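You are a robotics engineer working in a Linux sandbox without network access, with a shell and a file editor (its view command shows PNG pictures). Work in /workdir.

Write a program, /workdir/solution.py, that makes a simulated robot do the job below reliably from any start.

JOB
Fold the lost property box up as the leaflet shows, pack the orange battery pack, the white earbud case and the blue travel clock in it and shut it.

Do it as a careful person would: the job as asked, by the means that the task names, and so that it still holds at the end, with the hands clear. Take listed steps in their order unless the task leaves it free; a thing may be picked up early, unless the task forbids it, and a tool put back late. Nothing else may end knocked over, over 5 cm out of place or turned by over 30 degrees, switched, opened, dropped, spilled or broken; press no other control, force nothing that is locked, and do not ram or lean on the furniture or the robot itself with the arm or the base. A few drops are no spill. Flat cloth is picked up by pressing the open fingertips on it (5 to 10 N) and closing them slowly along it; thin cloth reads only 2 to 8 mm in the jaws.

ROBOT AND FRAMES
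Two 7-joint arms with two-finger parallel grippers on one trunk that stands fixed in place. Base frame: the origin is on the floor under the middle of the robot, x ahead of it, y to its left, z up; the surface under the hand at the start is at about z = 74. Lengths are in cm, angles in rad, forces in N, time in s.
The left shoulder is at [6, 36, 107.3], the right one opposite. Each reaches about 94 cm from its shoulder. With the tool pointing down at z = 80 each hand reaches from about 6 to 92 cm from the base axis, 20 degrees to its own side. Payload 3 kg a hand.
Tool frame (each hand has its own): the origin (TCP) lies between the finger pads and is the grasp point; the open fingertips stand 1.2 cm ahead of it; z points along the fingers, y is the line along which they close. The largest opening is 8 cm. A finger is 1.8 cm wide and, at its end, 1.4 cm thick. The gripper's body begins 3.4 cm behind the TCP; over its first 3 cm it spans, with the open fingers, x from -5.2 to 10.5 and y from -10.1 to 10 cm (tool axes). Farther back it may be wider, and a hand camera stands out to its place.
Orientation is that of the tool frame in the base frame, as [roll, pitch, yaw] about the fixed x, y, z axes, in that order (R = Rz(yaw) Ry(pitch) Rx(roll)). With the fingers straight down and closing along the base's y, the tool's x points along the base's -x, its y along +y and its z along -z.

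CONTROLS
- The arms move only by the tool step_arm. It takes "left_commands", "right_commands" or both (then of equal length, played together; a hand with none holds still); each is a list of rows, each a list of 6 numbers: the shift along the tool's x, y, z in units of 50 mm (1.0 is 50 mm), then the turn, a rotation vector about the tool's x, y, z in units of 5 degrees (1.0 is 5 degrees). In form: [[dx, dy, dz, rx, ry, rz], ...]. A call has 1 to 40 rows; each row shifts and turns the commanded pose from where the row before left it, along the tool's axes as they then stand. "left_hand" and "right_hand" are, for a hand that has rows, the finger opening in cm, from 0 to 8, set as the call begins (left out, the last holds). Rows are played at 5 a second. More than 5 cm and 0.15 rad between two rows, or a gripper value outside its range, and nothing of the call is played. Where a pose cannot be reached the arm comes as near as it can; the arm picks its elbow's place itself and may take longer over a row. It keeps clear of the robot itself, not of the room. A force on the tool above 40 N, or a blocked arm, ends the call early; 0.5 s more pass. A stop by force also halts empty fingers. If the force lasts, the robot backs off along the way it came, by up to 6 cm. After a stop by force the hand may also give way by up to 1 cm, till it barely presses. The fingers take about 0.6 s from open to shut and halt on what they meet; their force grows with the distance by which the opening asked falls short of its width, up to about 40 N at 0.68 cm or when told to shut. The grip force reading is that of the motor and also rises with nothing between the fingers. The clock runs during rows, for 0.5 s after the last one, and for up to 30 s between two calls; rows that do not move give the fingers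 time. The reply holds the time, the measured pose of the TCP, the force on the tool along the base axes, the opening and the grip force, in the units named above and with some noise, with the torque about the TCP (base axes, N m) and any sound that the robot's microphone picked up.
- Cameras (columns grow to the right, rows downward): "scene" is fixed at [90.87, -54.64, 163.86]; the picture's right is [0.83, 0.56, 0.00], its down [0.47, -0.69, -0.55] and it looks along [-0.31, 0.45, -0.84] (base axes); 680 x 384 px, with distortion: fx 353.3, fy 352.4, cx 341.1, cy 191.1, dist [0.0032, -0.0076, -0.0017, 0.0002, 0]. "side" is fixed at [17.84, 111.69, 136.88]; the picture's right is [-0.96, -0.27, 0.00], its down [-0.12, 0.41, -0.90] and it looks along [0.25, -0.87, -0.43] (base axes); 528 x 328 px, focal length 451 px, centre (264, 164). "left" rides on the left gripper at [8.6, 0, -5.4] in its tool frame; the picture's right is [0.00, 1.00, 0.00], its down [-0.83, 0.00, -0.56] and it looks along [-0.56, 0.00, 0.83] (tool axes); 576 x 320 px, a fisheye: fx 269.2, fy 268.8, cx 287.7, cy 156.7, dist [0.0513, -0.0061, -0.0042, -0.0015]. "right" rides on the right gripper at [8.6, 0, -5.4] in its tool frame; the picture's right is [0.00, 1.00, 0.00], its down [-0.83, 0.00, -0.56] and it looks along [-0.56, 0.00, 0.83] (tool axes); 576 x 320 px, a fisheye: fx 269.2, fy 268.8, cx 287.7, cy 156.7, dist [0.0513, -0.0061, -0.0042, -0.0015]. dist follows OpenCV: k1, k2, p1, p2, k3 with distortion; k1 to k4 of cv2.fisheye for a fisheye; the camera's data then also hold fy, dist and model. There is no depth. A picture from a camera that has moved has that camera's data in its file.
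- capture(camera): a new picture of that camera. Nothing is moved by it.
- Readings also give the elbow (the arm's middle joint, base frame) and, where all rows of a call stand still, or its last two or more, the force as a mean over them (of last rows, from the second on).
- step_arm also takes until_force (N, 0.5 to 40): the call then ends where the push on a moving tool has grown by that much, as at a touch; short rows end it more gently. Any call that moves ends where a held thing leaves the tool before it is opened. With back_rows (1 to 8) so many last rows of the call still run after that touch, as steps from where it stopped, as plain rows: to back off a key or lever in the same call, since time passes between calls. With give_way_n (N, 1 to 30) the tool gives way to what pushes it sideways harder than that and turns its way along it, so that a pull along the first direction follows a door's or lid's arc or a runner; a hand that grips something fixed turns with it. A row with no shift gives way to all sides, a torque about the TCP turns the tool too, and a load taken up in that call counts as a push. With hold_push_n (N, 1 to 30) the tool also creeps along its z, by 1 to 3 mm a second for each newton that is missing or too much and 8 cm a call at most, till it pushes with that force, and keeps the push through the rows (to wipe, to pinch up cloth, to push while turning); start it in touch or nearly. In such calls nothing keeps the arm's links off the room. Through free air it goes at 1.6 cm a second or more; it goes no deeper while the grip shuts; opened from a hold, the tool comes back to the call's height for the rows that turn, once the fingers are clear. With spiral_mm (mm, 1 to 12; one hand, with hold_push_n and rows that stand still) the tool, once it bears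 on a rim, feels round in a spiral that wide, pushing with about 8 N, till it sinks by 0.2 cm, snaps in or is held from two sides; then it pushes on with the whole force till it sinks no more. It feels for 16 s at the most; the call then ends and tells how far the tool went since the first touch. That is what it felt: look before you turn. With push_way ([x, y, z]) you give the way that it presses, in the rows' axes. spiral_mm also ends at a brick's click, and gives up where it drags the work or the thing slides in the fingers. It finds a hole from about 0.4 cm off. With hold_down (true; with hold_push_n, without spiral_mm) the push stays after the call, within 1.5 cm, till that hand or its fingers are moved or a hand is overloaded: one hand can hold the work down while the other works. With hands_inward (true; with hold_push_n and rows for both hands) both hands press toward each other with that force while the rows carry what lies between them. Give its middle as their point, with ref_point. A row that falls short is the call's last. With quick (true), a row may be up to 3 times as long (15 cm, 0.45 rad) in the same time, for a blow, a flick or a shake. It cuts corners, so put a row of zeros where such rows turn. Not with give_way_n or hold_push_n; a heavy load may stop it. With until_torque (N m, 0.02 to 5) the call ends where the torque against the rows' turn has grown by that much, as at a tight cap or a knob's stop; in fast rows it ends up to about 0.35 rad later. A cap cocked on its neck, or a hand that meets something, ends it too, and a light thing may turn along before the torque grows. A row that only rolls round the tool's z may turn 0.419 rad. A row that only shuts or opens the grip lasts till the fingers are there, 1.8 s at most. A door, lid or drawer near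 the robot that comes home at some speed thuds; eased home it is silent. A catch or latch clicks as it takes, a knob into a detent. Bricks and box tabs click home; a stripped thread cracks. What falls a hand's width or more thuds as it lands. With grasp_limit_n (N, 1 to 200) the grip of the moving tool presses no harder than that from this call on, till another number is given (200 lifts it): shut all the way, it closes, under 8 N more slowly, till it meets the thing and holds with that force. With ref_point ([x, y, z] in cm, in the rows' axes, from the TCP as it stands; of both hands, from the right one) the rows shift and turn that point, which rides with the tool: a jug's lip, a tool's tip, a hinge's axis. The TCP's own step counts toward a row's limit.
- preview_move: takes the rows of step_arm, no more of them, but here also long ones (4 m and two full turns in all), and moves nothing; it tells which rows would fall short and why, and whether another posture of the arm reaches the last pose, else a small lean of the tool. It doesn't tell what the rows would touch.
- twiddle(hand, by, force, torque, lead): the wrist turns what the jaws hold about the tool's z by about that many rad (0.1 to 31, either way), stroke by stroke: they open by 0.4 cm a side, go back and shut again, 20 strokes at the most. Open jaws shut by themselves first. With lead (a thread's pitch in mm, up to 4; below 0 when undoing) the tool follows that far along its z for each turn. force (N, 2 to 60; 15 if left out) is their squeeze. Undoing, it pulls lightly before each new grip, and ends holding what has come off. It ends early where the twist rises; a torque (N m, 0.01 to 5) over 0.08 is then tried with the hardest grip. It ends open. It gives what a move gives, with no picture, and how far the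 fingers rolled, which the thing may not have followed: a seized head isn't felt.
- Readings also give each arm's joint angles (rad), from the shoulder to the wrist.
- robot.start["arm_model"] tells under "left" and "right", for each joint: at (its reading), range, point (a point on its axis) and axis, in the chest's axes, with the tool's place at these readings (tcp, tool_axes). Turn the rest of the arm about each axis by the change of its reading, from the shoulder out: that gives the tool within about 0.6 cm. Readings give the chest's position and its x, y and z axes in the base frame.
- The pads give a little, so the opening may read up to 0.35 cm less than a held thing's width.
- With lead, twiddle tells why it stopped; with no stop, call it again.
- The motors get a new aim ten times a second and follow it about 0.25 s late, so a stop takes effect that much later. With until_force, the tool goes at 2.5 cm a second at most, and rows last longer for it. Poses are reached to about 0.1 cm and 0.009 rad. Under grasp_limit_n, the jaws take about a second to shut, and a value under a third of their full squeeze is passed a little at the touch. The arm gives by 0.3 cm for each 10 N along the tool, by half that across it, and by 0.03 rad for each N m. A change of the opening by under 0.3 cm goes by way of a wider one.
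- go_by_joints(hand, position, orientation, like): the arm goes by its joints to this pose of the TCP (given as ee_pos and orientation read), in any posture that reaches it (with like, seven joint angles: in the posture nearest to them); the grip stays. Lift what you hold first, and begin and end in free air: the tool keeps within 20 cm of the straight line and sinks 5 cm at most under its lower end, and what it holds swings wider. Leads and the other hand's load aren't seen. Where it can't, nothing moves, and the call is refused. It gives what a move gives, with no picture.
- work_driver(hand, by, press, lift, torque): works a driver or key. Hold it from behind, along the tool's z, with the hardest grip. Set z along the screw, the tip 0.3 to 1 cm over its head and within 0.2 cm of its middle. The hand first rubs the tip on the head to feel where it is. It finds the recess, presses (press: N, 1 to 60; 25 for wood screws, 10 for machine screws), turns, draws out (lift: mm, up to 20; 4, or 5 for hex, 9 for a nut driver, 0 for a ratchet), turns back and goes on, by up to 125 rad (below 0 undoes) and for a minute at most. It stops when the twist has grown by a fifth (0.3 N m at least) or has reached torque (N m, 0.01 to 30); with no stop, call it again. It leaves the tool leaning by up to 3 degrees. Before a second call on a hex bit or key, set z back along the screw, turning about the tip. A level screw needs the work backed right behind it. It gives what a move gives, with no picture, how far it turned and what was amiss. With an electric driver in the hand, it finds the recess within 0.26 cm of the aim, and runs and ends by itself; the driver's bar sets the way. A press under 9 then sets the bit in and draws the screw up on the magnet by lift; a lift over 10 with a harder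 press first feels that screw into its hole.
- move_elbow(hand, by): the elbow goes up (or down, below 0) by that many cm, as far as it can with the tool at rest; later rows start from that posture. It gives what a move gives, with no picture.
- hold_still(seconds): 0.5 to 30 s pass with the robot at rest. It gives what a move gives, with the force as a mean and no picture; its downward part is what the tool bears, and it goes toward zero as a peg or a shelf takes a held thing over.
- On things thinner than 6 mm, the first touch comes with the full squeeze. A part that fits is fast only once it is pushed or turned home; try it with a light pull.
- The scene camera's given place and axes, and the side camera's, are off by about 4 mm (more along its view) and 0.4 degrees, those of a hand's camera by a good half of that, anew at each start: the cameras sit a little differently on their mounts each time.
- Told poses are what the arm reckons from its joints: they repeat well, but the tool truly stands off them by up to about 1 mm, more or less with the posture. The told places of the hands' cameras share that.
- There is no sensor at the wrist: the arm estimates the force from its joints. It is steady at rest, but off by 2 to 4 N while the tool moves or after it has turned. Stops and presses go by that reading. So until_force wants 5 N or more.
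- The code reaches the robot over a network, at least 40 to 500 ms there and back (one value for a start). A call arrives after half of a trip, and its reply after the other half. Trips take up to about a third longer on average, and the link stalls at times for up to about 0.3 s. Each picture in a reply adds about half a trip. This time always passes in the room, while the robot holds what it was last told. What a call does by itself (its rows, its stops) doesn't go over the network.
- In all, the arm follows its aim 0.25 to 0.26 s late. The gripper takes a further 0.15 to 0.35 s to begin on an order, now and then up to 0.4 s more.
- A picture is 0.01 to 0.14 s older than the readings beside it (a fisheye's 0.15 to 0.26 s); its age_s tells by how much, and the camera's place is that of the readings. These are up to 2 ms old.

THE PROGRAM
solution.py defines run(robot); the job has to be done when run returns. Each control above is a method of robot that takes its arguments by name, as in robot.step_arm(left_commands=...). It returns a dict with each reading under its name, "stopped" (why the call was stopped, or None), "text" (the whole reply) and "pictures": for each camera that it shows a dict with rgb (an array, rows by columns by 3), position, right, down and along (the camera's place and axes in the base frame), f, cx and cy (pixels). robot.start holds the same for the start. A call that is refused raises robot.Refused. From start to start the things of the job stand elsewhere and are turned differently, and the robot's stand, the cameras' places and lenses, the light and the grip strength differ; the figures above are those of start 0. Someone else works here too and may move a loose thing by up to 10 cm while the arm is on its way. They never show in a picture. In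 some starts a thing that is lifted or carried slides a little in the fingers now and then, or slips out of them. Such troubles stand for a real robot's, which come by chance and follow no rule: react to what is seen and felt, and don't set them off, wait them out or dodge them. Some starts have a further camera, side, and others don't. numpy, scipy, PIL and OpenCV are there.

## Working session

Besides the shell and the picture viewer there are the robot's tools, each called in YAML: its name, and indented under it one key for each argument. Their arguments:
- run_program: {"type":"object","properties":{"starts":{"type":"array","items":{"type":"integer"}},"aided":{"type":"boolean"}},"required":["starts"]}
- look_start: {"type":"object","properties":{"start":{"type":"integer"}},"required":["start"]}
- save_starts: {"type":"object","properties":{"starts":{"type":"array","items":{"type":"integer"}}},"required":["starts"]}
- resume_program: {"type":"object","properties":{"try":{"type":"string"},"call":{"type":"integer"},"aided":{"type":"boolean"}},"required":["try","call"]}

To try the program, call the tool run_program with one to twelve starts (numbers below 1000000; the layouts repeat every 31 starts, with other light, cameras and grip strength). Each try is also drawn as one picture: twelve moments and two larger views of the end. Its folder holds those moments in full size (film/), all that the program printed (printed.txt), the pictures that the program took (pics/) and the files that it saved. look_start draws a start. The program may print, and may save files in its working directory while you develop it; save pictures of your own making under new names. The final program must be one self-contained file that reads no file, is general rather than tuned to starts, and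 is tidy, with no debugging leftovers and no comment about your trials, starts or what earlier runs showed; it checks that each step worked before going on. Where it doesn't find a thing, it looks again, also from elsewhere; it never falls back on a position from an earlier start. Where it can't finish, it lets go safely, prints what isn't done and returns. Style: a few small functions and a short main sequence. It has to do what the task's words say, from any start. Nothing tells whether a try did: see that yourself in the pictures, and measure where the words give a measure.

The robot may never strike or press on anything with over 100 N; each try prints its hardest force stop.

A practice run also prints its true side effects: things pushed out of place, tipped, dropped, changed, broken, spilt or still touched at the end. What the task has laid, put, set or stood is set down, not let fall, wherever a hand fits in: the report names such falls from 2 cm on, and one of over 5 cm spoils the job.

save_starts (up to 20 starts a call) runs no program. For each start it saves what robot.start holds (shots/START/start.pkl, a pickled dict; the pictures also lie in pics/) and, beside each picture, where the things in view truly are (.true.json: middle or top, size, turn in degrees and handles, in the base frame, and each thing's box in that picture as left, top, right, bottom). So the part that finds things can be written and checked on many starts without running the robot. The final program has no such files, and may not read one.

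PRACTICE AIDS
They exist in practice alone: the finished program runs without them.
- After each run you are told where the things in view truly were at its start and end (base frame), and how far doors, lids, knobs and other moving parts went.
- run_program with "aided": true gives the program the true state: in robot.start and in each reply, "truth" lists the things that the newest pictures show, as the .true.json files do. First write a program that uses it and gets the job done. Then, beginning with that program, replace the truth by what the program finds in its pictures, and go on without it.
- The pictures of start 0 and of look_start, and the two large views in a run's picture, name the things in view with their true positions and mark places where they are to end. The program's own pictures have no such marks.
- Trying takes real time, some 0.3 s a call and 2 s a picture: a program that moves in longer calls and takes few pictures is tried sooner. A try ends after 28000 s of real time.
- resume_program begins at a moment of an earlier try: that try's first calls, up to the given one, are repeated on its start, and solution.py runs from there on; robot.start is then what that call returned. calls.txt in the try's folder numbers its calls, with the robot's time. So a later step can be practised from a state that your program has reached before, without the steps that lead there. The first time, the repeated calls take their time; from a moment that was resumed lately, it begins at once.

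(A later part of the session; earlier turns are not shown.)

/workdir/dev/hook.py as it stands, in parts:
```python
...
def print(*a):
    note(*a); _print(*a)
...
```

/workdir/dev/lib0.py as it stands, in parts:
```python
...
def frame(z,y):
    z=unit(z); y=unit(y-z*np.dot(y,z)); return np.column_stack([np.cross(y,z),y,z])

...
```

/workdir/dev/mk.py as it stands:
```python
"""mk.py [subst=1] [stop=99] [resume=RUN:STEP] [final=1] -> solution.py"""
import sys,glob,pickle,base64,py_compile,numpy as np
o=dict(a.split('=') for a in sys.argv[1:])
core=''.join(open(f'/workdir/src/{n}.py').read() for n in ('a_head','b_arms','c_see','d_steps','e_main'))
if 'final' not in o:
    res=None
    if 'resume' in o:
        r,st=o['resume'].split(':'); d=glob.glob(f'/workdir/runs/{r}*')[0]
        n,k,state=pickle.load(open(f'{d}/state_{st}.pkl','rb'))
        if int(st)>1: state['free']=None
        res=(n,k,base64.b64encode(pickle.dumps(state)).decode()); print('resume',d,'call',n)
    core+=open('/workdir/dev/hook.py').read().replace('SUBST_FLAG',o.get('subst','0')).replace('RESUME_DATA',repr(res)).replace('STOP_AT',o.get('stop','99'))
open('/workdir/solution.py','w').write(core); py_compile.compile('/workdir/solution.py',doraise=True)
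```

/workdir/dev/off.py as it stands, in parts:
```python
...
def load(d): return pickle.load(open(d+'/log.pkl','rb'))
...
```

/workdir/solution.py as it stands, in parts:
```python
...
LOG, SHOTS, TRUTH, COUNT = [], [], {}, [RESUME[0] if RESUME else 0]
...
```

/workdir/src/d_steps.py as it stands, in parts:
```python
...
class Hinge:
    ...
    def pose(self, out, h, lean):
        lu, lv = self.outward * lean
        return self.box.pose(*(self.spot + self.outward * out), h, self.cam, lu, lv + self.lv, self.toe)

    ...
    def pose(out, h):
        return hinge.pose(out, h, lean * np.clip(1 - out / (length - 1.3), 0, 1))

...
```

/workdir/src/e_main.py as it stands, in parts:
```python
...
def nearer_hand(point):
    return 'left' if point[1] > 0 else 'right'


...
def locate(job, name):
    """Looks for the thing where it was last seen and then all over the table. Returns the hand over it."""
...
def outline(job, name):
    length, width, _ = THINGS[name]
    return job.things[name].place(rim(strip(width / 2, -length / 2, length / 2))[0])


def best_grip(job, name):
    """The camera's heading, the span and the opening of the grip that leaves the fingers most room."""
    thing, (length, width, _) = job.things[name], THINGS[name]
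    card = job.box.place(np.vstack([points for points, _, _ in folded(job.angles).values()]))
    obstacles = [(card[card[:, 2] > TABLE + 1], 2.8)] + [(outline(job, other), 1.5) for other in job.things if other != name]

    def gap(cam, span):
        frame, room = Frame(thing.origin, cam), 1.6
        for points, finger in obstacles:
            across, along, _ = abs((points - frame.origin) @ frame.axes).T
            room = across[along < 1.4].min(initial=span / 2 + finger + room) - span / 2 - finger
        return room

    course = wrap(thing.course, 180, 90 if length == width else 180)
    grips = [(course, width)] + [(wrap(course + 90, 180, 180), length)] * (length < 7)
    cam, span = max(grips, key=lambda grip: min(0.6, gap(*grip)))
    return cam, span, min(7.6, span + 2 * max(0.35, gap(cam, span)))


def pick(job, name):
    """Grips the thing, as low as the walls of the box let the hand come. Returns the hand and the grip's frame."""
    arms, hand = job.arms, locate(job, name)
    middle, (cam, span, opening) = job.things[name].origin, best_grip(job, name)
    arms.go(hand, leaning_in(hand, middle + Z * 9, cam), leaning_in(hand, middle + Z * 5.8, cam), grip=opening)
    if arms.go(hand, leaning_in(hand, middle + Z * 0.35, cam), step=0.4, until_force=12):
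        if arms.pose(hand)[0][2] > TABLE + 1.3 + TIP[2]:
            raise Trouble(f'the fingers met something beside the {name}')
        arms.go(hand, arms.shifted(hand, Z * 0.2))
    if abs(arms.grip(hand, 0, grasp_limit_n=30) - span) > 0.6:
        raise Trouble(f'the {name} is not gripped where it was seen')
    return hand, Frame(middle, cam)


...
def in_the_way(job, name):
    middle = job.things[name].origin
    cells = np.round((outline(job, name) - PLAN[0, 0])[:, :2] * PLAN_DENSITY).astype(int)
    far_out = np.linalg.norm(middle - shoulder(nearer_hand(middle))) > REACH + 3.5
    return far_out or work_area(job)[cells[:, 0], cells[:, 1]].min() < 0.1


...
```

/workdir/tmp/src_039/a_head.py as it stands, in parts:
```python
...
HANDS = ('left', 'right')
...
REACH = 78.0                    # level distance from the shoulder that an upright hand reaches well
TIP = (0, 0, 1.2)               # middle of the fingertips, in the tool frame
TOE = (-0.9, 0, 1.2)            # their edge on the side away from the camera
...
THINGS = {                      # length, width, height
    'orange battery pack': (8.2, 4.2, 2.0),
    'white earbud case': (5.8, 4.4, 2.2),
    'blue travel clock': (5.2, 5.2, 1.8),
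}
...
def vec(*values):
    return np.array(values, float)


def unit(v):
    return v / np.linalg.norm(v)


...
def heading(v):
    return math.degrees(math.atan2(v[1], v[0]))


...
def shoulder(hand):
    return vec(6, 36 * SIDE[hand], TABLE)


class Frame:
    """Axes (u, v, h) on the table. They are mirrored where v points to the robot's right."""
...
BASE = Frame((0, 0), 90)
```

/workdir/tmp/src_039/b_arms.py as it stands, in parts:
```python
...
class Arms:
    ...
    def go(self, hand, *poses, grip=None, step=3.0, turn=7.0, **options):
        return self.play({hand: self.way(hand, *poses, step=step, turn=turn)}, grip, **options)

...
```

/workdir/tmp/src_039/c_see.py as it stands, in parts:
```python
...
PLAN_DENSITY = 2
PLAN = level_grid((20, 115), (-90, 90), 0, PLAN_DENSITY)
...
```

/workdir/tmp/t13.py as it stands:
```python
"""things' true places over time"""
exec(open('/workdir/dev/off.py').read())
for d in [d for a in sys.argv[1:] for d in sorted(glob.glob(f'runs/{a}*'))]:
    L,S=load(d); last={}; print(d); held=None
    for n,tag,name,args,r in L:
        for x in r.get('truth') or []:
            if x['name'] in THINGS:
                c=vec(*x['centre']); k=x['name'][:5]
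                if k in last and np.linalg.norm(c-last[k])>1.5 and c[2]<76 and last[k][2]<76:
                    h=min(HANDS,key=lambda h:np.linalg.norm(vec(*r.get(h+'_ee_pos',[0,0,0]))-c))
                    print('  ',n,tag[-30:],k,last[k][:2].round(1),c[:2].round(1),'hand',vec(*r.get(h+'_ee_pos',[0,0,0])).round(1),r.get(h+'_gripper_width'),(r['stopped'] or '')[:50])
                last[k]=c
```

View /workdir/runs/048_start78/film.png

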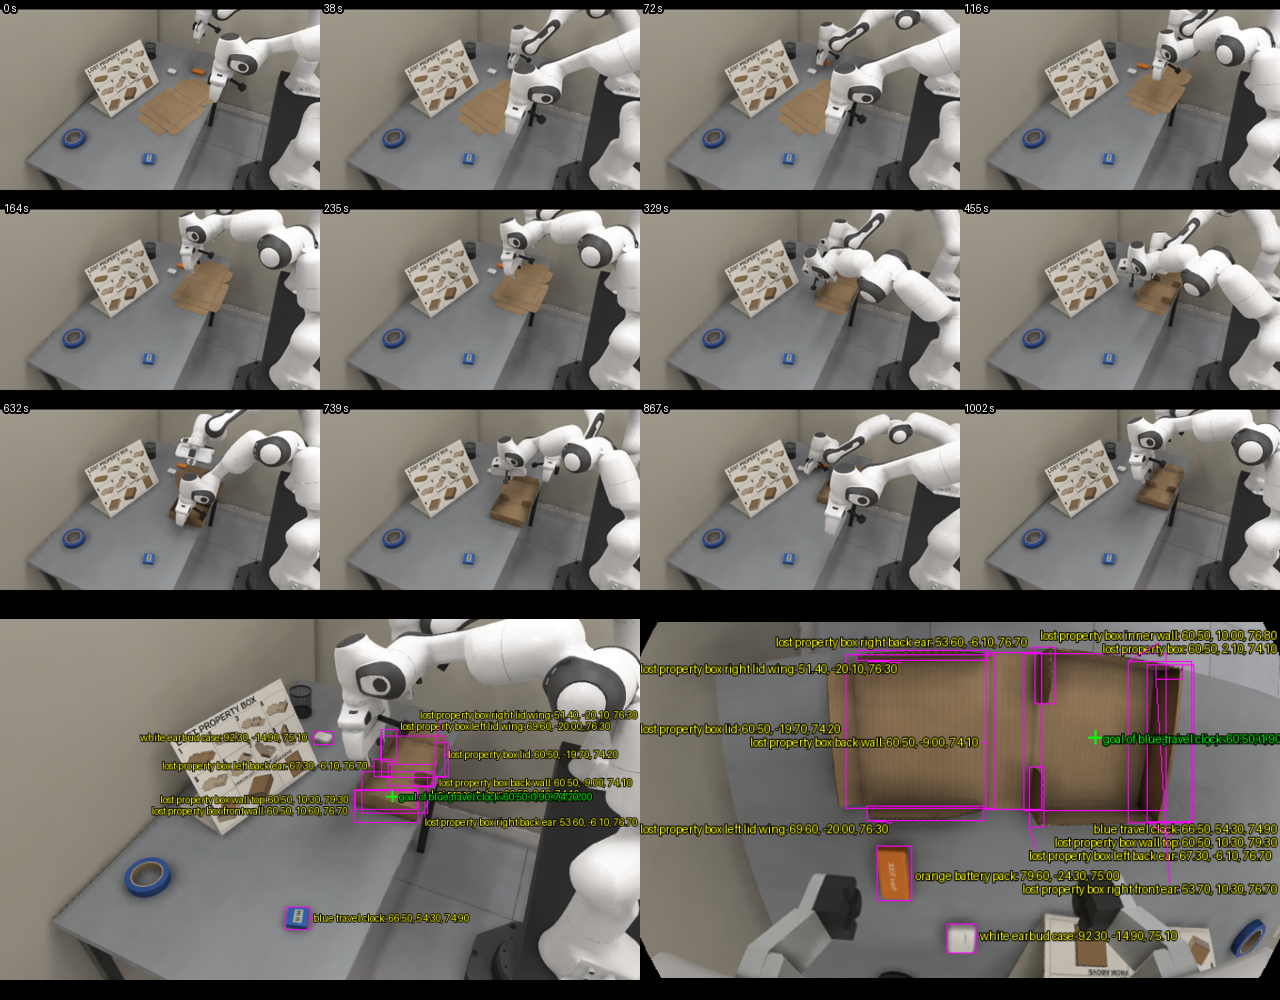

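```bash
cd /workdir && cat > tmp/t14.py <<'E'
exec(open('/workdir/dev/off.py').read())
L,S=load('runs/048_start78')
for n,tag,name,args,r in L:
    if n in (397,398,399,421,457):
        p=vec(*r['right_ee_pos']); R=Rotation.from_euler('xyz',r['right_orientation']).as_matrix()
        print(n,p,np.linalg.norm((p-shoulder('right'))[:2]).round(1),'lean',np.degrees(np.arccos(-R[2,2])).round(1),r['right_joint angles'],r['right_elbow'])
D=[]
for s in range(31):
    T={}
    for f in glob.glob(f'shots/{s}/pics/*.true.json'):
        j=json.load(open(f)); j=j if isinstance(j,list) else j.get('things',j)
        T.update({x['name']:x for x in j})
    for k in THINGS:
        if k in T:
            c=vec(*T[k]['centre']); D.append((round(min(np.linalg.norm((c-shoulder(h))[:2]) for h in HANDS),1),s,k[:5],c[:2].round(0).tolist()))
print(sorted(D)[::-1][:16], len(D))
print(pickle.load(open('shots/0/start.pkl','rb'))['arm_model']['right']['range'])
E
python3 tmp/t14.py
```

```text
397 [ 84.66 -15.43  81.03] 81.3 lean 9.5 [0.141, 1.152, 0.204, 0.977, -0.237, 0.866, 0.429] [37.61, -29.81, 112.82]
398 [ 84.58 -15.23  75.62] 81.3 lean 9.6 [0.162, 1.276, 0.185, 0.885, -0.237, 0.829, 0.436] [37.89, -29.31, 108.71]
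399 [ 84.57 -15.2   75.47] 81.3 lean 10.1 [0.159, 1.269, 0.185, 0.906, -0.239, 0.808, 0.433] [37.9, -29.28, 108.89]
421 [ 91.67 -15.29  84.25] 88.1 lean 24.7 [0.188, 1.456, 0.192, 0.419, -0.22, 0.843, 0.302] [37.4, -28.4, 102.91]
457 [ 91.69 -15.34  83.48] 88.1 lean 25.2 [0.208, 1.456, 0.112, 0.436, -0.143, 0.813, 0.295] [37.4, -28.42, 102.82]
[(82.3, 25, 'orang', [88.0, -27.0]), (81.2, 16, 'white', [84.0, -15.0]), (79.8, 26, 'orang', [86.0, -37.0]), (79.8, 2, 'white', [86.0, -32.0]), (78.1, 18, 'white', [84.0, -44.0]), (77.6, 15, 'blue ', [84.0, 32.0]), (77.5, 27, 'white', [82.0, -20.0]), (76.8, 29, 'white', [81.0, -52.0]), (76.8, 26, 'white', [82.0, -49.0]), (74.8, 12, 'white', [80.0, -45.0]), (73.7, 22, 'orang', [80.0, -40.0]), (72.4, 4, 'orang', [78.0, -30.0]), (72.1, 27, 'blue ', [75.0, 56.0]), (71.9, 28, 'white', [78.0, -36.0]), (71.3, 7, 'orang', [77.0, -26.0]), (70.8, 22, 'white', [76.0, -50.0])] 93
[[-2.86234, 2.86234], [-1.72788, 1.72788], [-2.86234, 2.86234], [0.10472, 3.03687], [-2.86234, 2.86234], [-0.57596, 3.12414], [-3.64774, 2.07694]]
```

```bash
cd /workdir && python3 - <<'E'
s=open('src/e_main.py').read()
s=s.replace('''def pick(job, name):
    """Grips the thing, as low as the walls of the box let the hand come. Returns the hand and the grip's frame."""
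    arms, hand = job.arms, locate(job, name)
    middle,''','''def draw_closer(arms, hand, middle, height):
    """Draws a thing toward the shoulder under the tip of a far-leaning hand."""
    away, distance = unit(middle - shoulder(hand)), np.linalg.norm(middle - shoulder(hand))

    def toe(out, h):
        return BASE.pose(*(shoulder(hand) + away * out)[:2], h, heading(away), *(-38 * away[:2]), TOE)

    out = min(distance, 88.5)
    end = out - (distance - REACH)
    arms.go(hand, toe(end - 12, 16), toe(end, 9), toe(out, height + 2), toe(out, height + 0.6), grip=0)
    arms.go(hand, toe(out, height - 0.25), step=0.1, pressing=True)
    arms.go(hand, toe(end, height - 0.25), step=0.3, pressing=True)
    arms.go(hand, toe(end, 9), toe(end - 12, 16))


def pick(job, name):
    """Grips the thing, as low as the walls of the box let the hand come. Returns the hand and the grip's frame."""
    arms, hand = job.arms, locate(job, name)
    if np.linalg.norm(job.things[name].origin - shoulder(hand)) > REACH + 3.5:
        draw_closer(arms, hand, job.things[name].origin, THINGS[name][2])
        hand = locate(job, name)
    middle,''')
s=s.replace('''    middle = job.things[name].origin
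    cells = np.round((outline(job, name) - PLAN[0, 0])[:, :2] * PLAN_DENSITY).astype(int)
    far_out = np.linalg.norm(middle - shoulder(nearer_hand(middle))) > REACH + 3.5
    return far_out or work_area''','''    cells = np.round((outline(job, name) - PLAN[0, 0])[:, :2] * PLAN_DENSITY).astype(int)
    return work_area''')
open('src/e_main.py','w').write(s)
E
cat > tmp/x4.py <<'E'
def body(job):
    global REACH
    arms = job.arms; job.edge = 50; job.box = Frame((60.5, 2.1), 90)
    for name, at, reach in (('white earbud case', (92.3, -14.9), 78), ('orange battery pack', (79.6, -24.3), 69), ('blue travel clock', (66.5, 54.3), 55)):
        job.things[name] = Frame(at, 0)
        hand = locate(job, name); REACH = reach
        c = vec(*TRUTH[name]['centre'])
        draw_closer(arms, hand, job.things[name].origin, THINGS[name][2]); REACH = 78
        job.things[name] = Frame(TRUTH[name]['centre'], 0)
        locate(job, name)
        print(name, c, TRUTH[name]['centre'], TRUTH[name]['yaw'], np.linalg.norm(job.things[name].origin - shoulder(hand)), [(l[0], np.round(l[4][hand + '_wrist_force'])) for l in LOG if 'draw' in l[1]][-4:])
E
python3 dev/x.py tmp/x4.py; sed -n 412,420p runs/048_start78/calls.txt
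```

```text
412 889.1 s step_arm
413 890.0 s step_arm
414 892.0 s step_arm
415 893.2 s hold_still
416 893.3 s capture
417 894.3 s step_arm
418 895.6 s step_arm
419 896.7 s hold_still
420 896.9 s capture
```

resume_program:
  try: "048_start78"
  call: 415
  aided: true

```text
start 78: the program ran to its end; ended at 1008 s after 46 calls; force stops 0; side effects: none; picture: runs/049_start78/film.png
truly, at the start (base frame, cm): lost property box middle [70.3, 18.0, 74.1], turned 160.0 degrees; orange battery pack middle [67.7, -22.5, 75.0], turned 1.0 degrees; lost property box inside top [70.2, 17.9, 74.2], turned 160.0 degrees; white earbud case middle [84.5, -15.1, 75.1], turned -4.0 degrees; blue travel clock middle [66.5, 54.3, 74.9], turned 109.0 degrees; lost property box lid flap middle [59.5, -12.2, 74.1], turned to 0.0 degrees (shut 90.0, open 0.0); lost property box left lid wing middle [73.5, -6.7, 74.1], turned to 0.0 degrees (shut 90.0, open 0.0); lost property box right side middle [58.8, 22.1, 74.1], turned to 0.0 degrees (shut 90.0, open 0.0); lost property box lid middle [62.9, -2.5, 74.1], turned to 0.0 degrees (shut 90.0, open 0.0); lost property box right back ear middle [55.1, 11.7, 74.1], turned to 0.0 degrees (shut 90.0, open 0.0); lost property box right front ear middle [62.5, 32.6, 74.1], turned to -0.0 degrees (shut 90.0, open 0.0); lost property box left back ear middle [78.0, 3.5, 74.1], turned to 0.0 degrees (shut 90.0, open 0.0); lost property box right lid wing middle [52.2, 0.9, 74.1], turned to 0.0 degrees (shut 90.0, open 0.0); lost property box back wall middle [66.5, 7.6, 74.1], turned to -0.0 degrees (shut 90.0, open 0.0); lost property box front wall middle [74.0, 28.4, 74.1], turned to -0.0 degrees (shut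 90.0, open 0.0); lost property box wall top middle [74.9, 31.1, 74.1], turned to -0.0 degrees (shut 90.0, open 0.0)
truly, at the end (base frame, cm): lost property box middle [61.1, 2.6, 74.1], turned 172.0 degrees; orange battery pack middle [74.2, -25.2, 75.0], turned -1.0 degrees; lost property box inside top [61.1, 2.5, 74.2], turned 172.0 degrees; white earbud case middle [81.8, -17.4, 75.1], turned -1.0 degrees; blue travel clock middle [58.8, 52.0, 74.9], turned 109.0 degrees; lost property box lid flap middle [57.1, -27.8, 76.3], turned to 68.3 degrees (shut 90.0, open 0.0); lost property box right lid wing middle [49.1, -18.1, 76.3], turned to 92.1 degrees (shut 90.0, open 0.0); lost property box lid middle [58.2, -19.0, 74.2], turned to -0.0 degrees (shut 90.0, open 0.0); lost property box left lid wing middle [67.2, -20.5, 76.3], turned to 94.2 degrees (shut 90.0, open 0.0); lost property box wall top middle [62.2, 10.8, 79.3], turned to 85.8 degrees (shut 90.0, open 0.0); lost property box right front ear middle [55.5, 11.6, 76.7], turned to 89.6 degrees (shut 90.0, open 0.0); lost property box front wall middle [62.2, 11.0, 76.7], turned to 89.5 degrees (shut 90.0, open 0.0); lost property box inner wall middle [62.1, 10.5, 76.8], turned to 93.4 degrees (shut 90.0, open 0.0)
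truly, parts that move: lost property box lid flap turns from 90 (shut) to 0 (open) degrees: 0 at the start, -0.3 to 119.3 on the way, 68.3 at the end; lost property box left lid wing turns from 90 (shut) to 0 (open) degrees: 0 at the start, -0.1 to 160.5 on the way, 94.2 at the end; lost property box right side turns from 90 (shut) to 0 (open) degrees: 0 at the start, 0 to 154.6 on the way, 89.1 at the end; lost property box lid turns from 90 (shut) to 0 (open) degrees: 0 at the start, -0.4 to 14.8 on the way, -0 at the end; lost property box right back ear turns from 90 (shut) to 0 (open) degrees: 0 at the start, -47.8 to 157.9 on the way, 91.5 at the end; lost property box right front ear turns from 90 (shut) to 0 (open) degrees: -0 at the start, -46.7 to 140.5 on the way, 89.6 at the end; lost property box left back ear turns from 90 (shut) to 0 (open) degrees: 0 at the start, -33.6 to 159.1 on the way, 90.8 at the end; lost property box right lid wing turns from 90 (shut) to 0 (open) degrees: 0 at the start, 0 to 157.6 on the way, 92.1 at the end
white earbud case [ 92.3 -14.9  75.1] [81.8, -17.4, 75.1] -1.0 78.07259442339546 [(7, array([-3., -1.,  1.])), (8, array([-1., -1.,  8.])), (9, array([-1.,  1.,  5.])), (10, array([-3., -1.,  1.]))]
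orange battery pack [ 79.6 -24.3  75. ] [74.2, -25.2, 75.0] -1.0 68.95106960736722 [(22, array([-3.,  0.,  1.])), (23, array([-5., -1.,  4.])), (24, array([-0.,  1.,  8.])), (25, array([-3.,  0.,  1.]))]
blue travel clock [66.5 54.3 74.9] [58.8, 52.0, 74.9] 109.0 55.05743225290263 [(37, array([-4.,  0., -1.])), (38, array([-5.,  2.,  7.])), (39, array([-1.,  2.,  8.])), (40, array([-3.,  2., -3.]))]
```

```bash
cd /workdir && python3 - <<'E'
s=open('src/e_main.py').read()
old=s[s.index('def draw_closer'):s.index('def pick(')]
new='''def draw_closer(arms, hand, middle, height):
    """Draws a thing that lies far out toward the shoulder, under the tip of a leaning hand."""
    away, distance = unit(middle - shoulder(hand)), np.linalg.norm(middle - shoulder(hand))

    def toe(out, h):
        lean = np.interp(out, [REACH, FARTHEST], [12, 38])
        return BASE.pose(*(shoulder(hand) + away * out)[:2], h, heading(away), *(-lean * away[:2]), TOE)

    out = min(distance, FARTHEST)
    end = REACH - (distance - out)
    arms.go(hand, toe(end - 10, 16), toe(end, 9), toe(out, height + 2), toe(out, height + 0.6), grip=0)
    arms.go(hand, toe(out, height - 0.25), step=0.1, pressing=True)
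    arms.go(hand, toe(end, height - 0.25), step=0.3, pressing=True)
    arms.go(hand, toe(end, 9), toe(end - 10, 16))


'''
open('src/e_main.py','w').write(s.replace(old,new))
s=open('src/a_head.py').read()
s=s.replace("TIP = (0, 0, 1.2) ","FARTHEST = 88.5                 # and that the tip of a far-leaning hand reaches\nTIP = (0, 0, 1.2) ")
open('src/a_head.py','w').write(s)
E
python3 dev/mk.py resume=048_start78:8
```

```text
resume /workdir/runs/048_start78 call 378
```

resume_program:
  try: "048_start78"
  call: 378
  aided: true

```text
start 78: the program ran to its end; ended at 1190 s after 180 calls; force stops 0; side effects: none; picture: runs/050_start78/film.png
truly, at the start (base frame, cm): lost property box middle [70.3, 18.0, 74.1], turned 160.0 degrees; orange battery pack middle [67.7, -22.5, 75.0], turned 1.0 degrees; lost property box inside top [70.2, 17.9, 74.2], turned 160.0 degrees; white earbud case middle [84.5, -15.1, 75.1], turned -4.0 degrees; blue travel clock middle [66.5, 54.3, 74.9], turned 109.0 degrees; lost property box lid flap middle [59.5, -12.2, 74.1], turned to 0.0 degrees (shut 90.0, open 0.0); lost property box left lid wing middle [73.5, -6.7, 74.1], turned to 0.0 degrees (shut 90.0, open 0.0); lost property box right side middle [58.8, 22.1, 74.1], turned to 0.0 degrees (shut 90.0, open 0.0); lost property box lid middle [62.9, -2.5, 74.1], turned to 0.0 degrees (shut 90.0, open 0.0); lost property box right back ear middle [55.1, 11.7, 74.1], turned to 0.0 degrees (shut 90.0, open 0.0); lost property box right front ear middle [62.5, 32.6, 74.1], turned to -0.0 degrees (shut 90.0, open 0.0); lost property box left back ear middle [78.0, 3.5, 74.1], turned to 0.0 degrees (shut 90.0, open 0.0); lost property box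 right lid wing middle [52.2, 0.9, 74.1], turned to 0.0 degrees (shut 90.0, open 0.0); lost property box back wall middle [66.5, 7.6, 74.1], turned to -0.0 degrees (shut 90.0, open 0.0); lost property box front wall middle [74.0, 28.4, 74.1], turned to -0.0 degrees (shut 90.0, open 0.0); lost property box wall top middle [74.9, 31.1, 74.1], turned to -0.0 degrees (shut 90.0, open 0.0)
truly, at the end (base frame, cm): lost property box middle [63.5, 16.9, 74.1], turned -179.0 degrees; orange battery pack middle [63.7, 12.7, 75.2], turned 0.0 degrees; lost property box inside top [63.5, 16.8, 74.2], turned -179.0 degrees; white earbud case middle [67.6, 18.5, 75.3], turned 1.0 degrees; blue travel clock middle [59.4, 18.3, 75.1], turned 91.0 degrees; lost property box wall top middle [63.4, 25.2, 79.3], turned to 86.1 degrees (shut 90.0, open 0.0); lost property box front wall middle [63.4, 25.4, 76.7], turned to 89.5 degrees (shut 90.0, open 0.0); lost property box inner wall middle [63.4, 24.9, 76.8], turned to 93.1 degrees (shut 90.0, open 0.0); lost property box back wall middle [63.6, 8.4, 76.7], turned to 87.7 degrees (shut 90.0, open 0.0); lost property box lid flap middle [63.4, 24.6, 76.9], turned to 86.9 degrees (shut 90.0, open 0.0); lost property box left front ear middle [70.1, 25.3, 76.7], turned to 89.6 degrees (shut 90.0, open 0.0); lost property box left back ear middle [70.4, 8.8, 76.7], turned to 89.5 degrees (shut 90.0, open 0.0); lost property box right front ear middle [56.7, 25.1, 76.7], turned to 89.6 degrees (shut 90.0, open 0.0); lost property box right back ear middle [56.8, 8.6, 76.7], turned to 89.5 degrees (shut 90.0, open 0.0); lost property box lid middle [63.5, 16.4, 79.2], turned to 93.0 degrees (shut 90.0, open 0.0); lost property box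 left lid wing middle [72.6, 16.8, 77.1], turned to 93.9 degrees (shut 90.0, open 0.0)
truly, parts that move: lost property box lid flap turns from 90 (shut) to 0 (open) degrees: 0 at the start, -0.3 to 119.3 on the way, 86.9 at the end; lost property box left lid wing turns from 90 (shut) to 0 (open) degrees: 0 at the start, -0.1 to 160.5 on the way, 93.9 at the end; lost property box right side turns from 90 (shut) to 0 (open) degrees: 0 at the start, 0 to 154.6 on the way, 89.3 at the end; lost property box lid turns from 90 (shut) to 0 (open) degrees: 0 at the start, -0.4 to 93 on the way, 93 at the end; lost property box right back ear turns from 90 (shut) to 0 (open) degrees: 0 at the start, -47.8 to 157.9 on the way, 89.5 at the end; lost property box right front ear turns from 90 (shut) to 0 (open) degrees: -0 at the start, -46.7 to 140.5 on the way, 89.6 at the end; lost property box left back ear turns from 90 (shut) to 0 (open) degrees: 0 at the start, -33.6 to 159.1 on the way, 89.5 at the end; lost property box right lid wing turns from 90 (shut) to 0 (open) degrees: 0 at the start, 0 to 157.6 on the way, 92 at the end
pack the white earbud case: the white earbud case is not gripped where it was seen
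pack the white earbud case: the fingers met something beside the white earbud case
The box is folded, packed and shut.
```

```bash
cd /workdir && head -n 22 runs/050_start78/detail.txt | cut -c1-150; python3 tmp/t13.py 050 | grep -v carry_box; python3 - <<'E'
exec(open('/workdir/dev/off.py').read())
L,S=load('runs/050_start78'); T={}
for n,tag,name,args,r in L:
    T.update({x['name']:x for x in r.get('truth') or []})
    if 412<=n<=440 and name=='step_arm' and 'right_commands' in args and 'look' not in tag:
        print(n,tag[-22:],r['right_ee_pos'],np.round(r['right_wrist_force']),r['right_gripper_width'],T['white earbud case']['centre'],(r['stopped'] or '')[:60])
E
```

```text
[391] pack/slide_box box=[60.5  2.1],90 err=[-0.04 -0.21],0.1 FW=90 WT=86 IW=93 flap=68 NS=89 NW=92 NBE=92 NFE=90 FS=90 FW=94 FBE=91 FFE=90
   white packed: seen False true False [ 24.   -17.04   1.1 ]
[396] white at [ 84.8 -15.2],180 err=[ 0.3 -0.1],4
pack the white earbud case: the white earbud case is not gripped where it was seen
[411] pack box=[60.5  2.1],90 err=[-0.04 -0.2 ],0.2
   white packed: seen False true False [ 31.78 -16.93   1.1 ]
[420] white at [ 92.5 -15. ],180 err=[ 0.2 -0.1],1
[434] white at [ 81.6 -17.6],180 err=[ 0.1 -0.2],1
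pack the white earbud case: the fingers met something beside the white earbud case
[448] pack box=[60.5  2.1],90 err=[-0.04 -0.21],0.1
   white packed: seen False true False [ 20.99 -19.34   1.1 ]
[453] white at [ 81.5 -17.6],180 err=[ 0.  -0.2],1
[468] pack box=[60.5  2.1],90 err=[-0.05 -0.2 ],0.2
   white packed: seen True true True [4.16 1.59 1.3 ]
   blue  packed: seen False true False [ 6.19 52.38  0.9 ]
[473] blue  at [66.64 54.15],18 err=[ 0.14 -0.15],-1
[488] pack box=[60.5  2.1],90 err=[-0.04 -0.21],0.2
   blue  packed: seen True true True [-4.06  1.53  1.1 ]
   orang packed: seen False true False [ 19.14 -26.85   1.  ]
[493] orang at [ 79.53 -25.15],178 err=[-0.17 -0.25],-0
[508] pack box=[60.5  2.1],90 err=[-0.03 -0.2 ],0.2
   orang packed: seen True true True [ 0.22 -4.2   1.2 ]
runs/050_start78
   397 pack/move_thing/pick white [ 84.5 -15.1] [ 91.6 -14.9] hand [ 84.6 -15.2  81. ] 7.6 
   424 ck/move_thing/pick/draw_closer white [ 92.3 -14.8] [ 81.5 -17.4] hand [ 82.  -17.6  77.6] 0.0 
421 thing/pick/draw_closer [91.83, -15.11, 79.93] [-3. -1.  1.] 0.0 [92.3, -14.9, 75.1] 
422 thing/pick/draw_closer [92.09, -15.05, 78.42] [-4. -0.  1.] 0.0 [92.3, -14.9, 75.1] 
423 thing/pick/draw_closer [92.02, -15.1, 77.71] [-2. -1.  5.] 0.0 [92.3, -14.8, 75.1] 
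424 thing/pick/draw_closer [81.95, -17.56, 77.57] [-1.  0.  6.] 0.0 [81.5, -17.4, 75.1] 
425 thing/pick/draw_closer [72.14, -19.89, 91.3] [-2. -0. -0.] 0.0 [81.5, -17.4, 75.1] 
435 pack/move_thing/pick [81.59, -17.69, 80.98] [-1. -0. -2.] 6.68 [81.5, -17.4, 75.1] 
436 pack/move_thing/pick [81.64, -17.57, 77.09] [ 1. -0.  1.] 6.68 [81.5, -17.4, 75.1] stopped in row 13 (right hand): the force on the tool change
437 pack/back_off [81.65, -17.57, 77.12] [1. 0. 1.] 7.58 [81.5, -17.4, 75.1] 
438 pack/back_off [81.64, -17.62, 82.11] [-1.  0.  1.] 7.58 [81.5, -17.4, 75.1] 
439 pack/back_off [81.6, -17.58, 89.03] [ 1. -0.  1.] 7.58 [81.5, -17.4, 75.1] 
```

```bash
cd /workdir && sed -i 's/\[(outline(job, other), 1.5) for/[(outline(job, other), 2.1) for/' src/e_main.py && python3 dev/mk.py && grep -c "other), 2.1)" solution.py
```

```text
1
```

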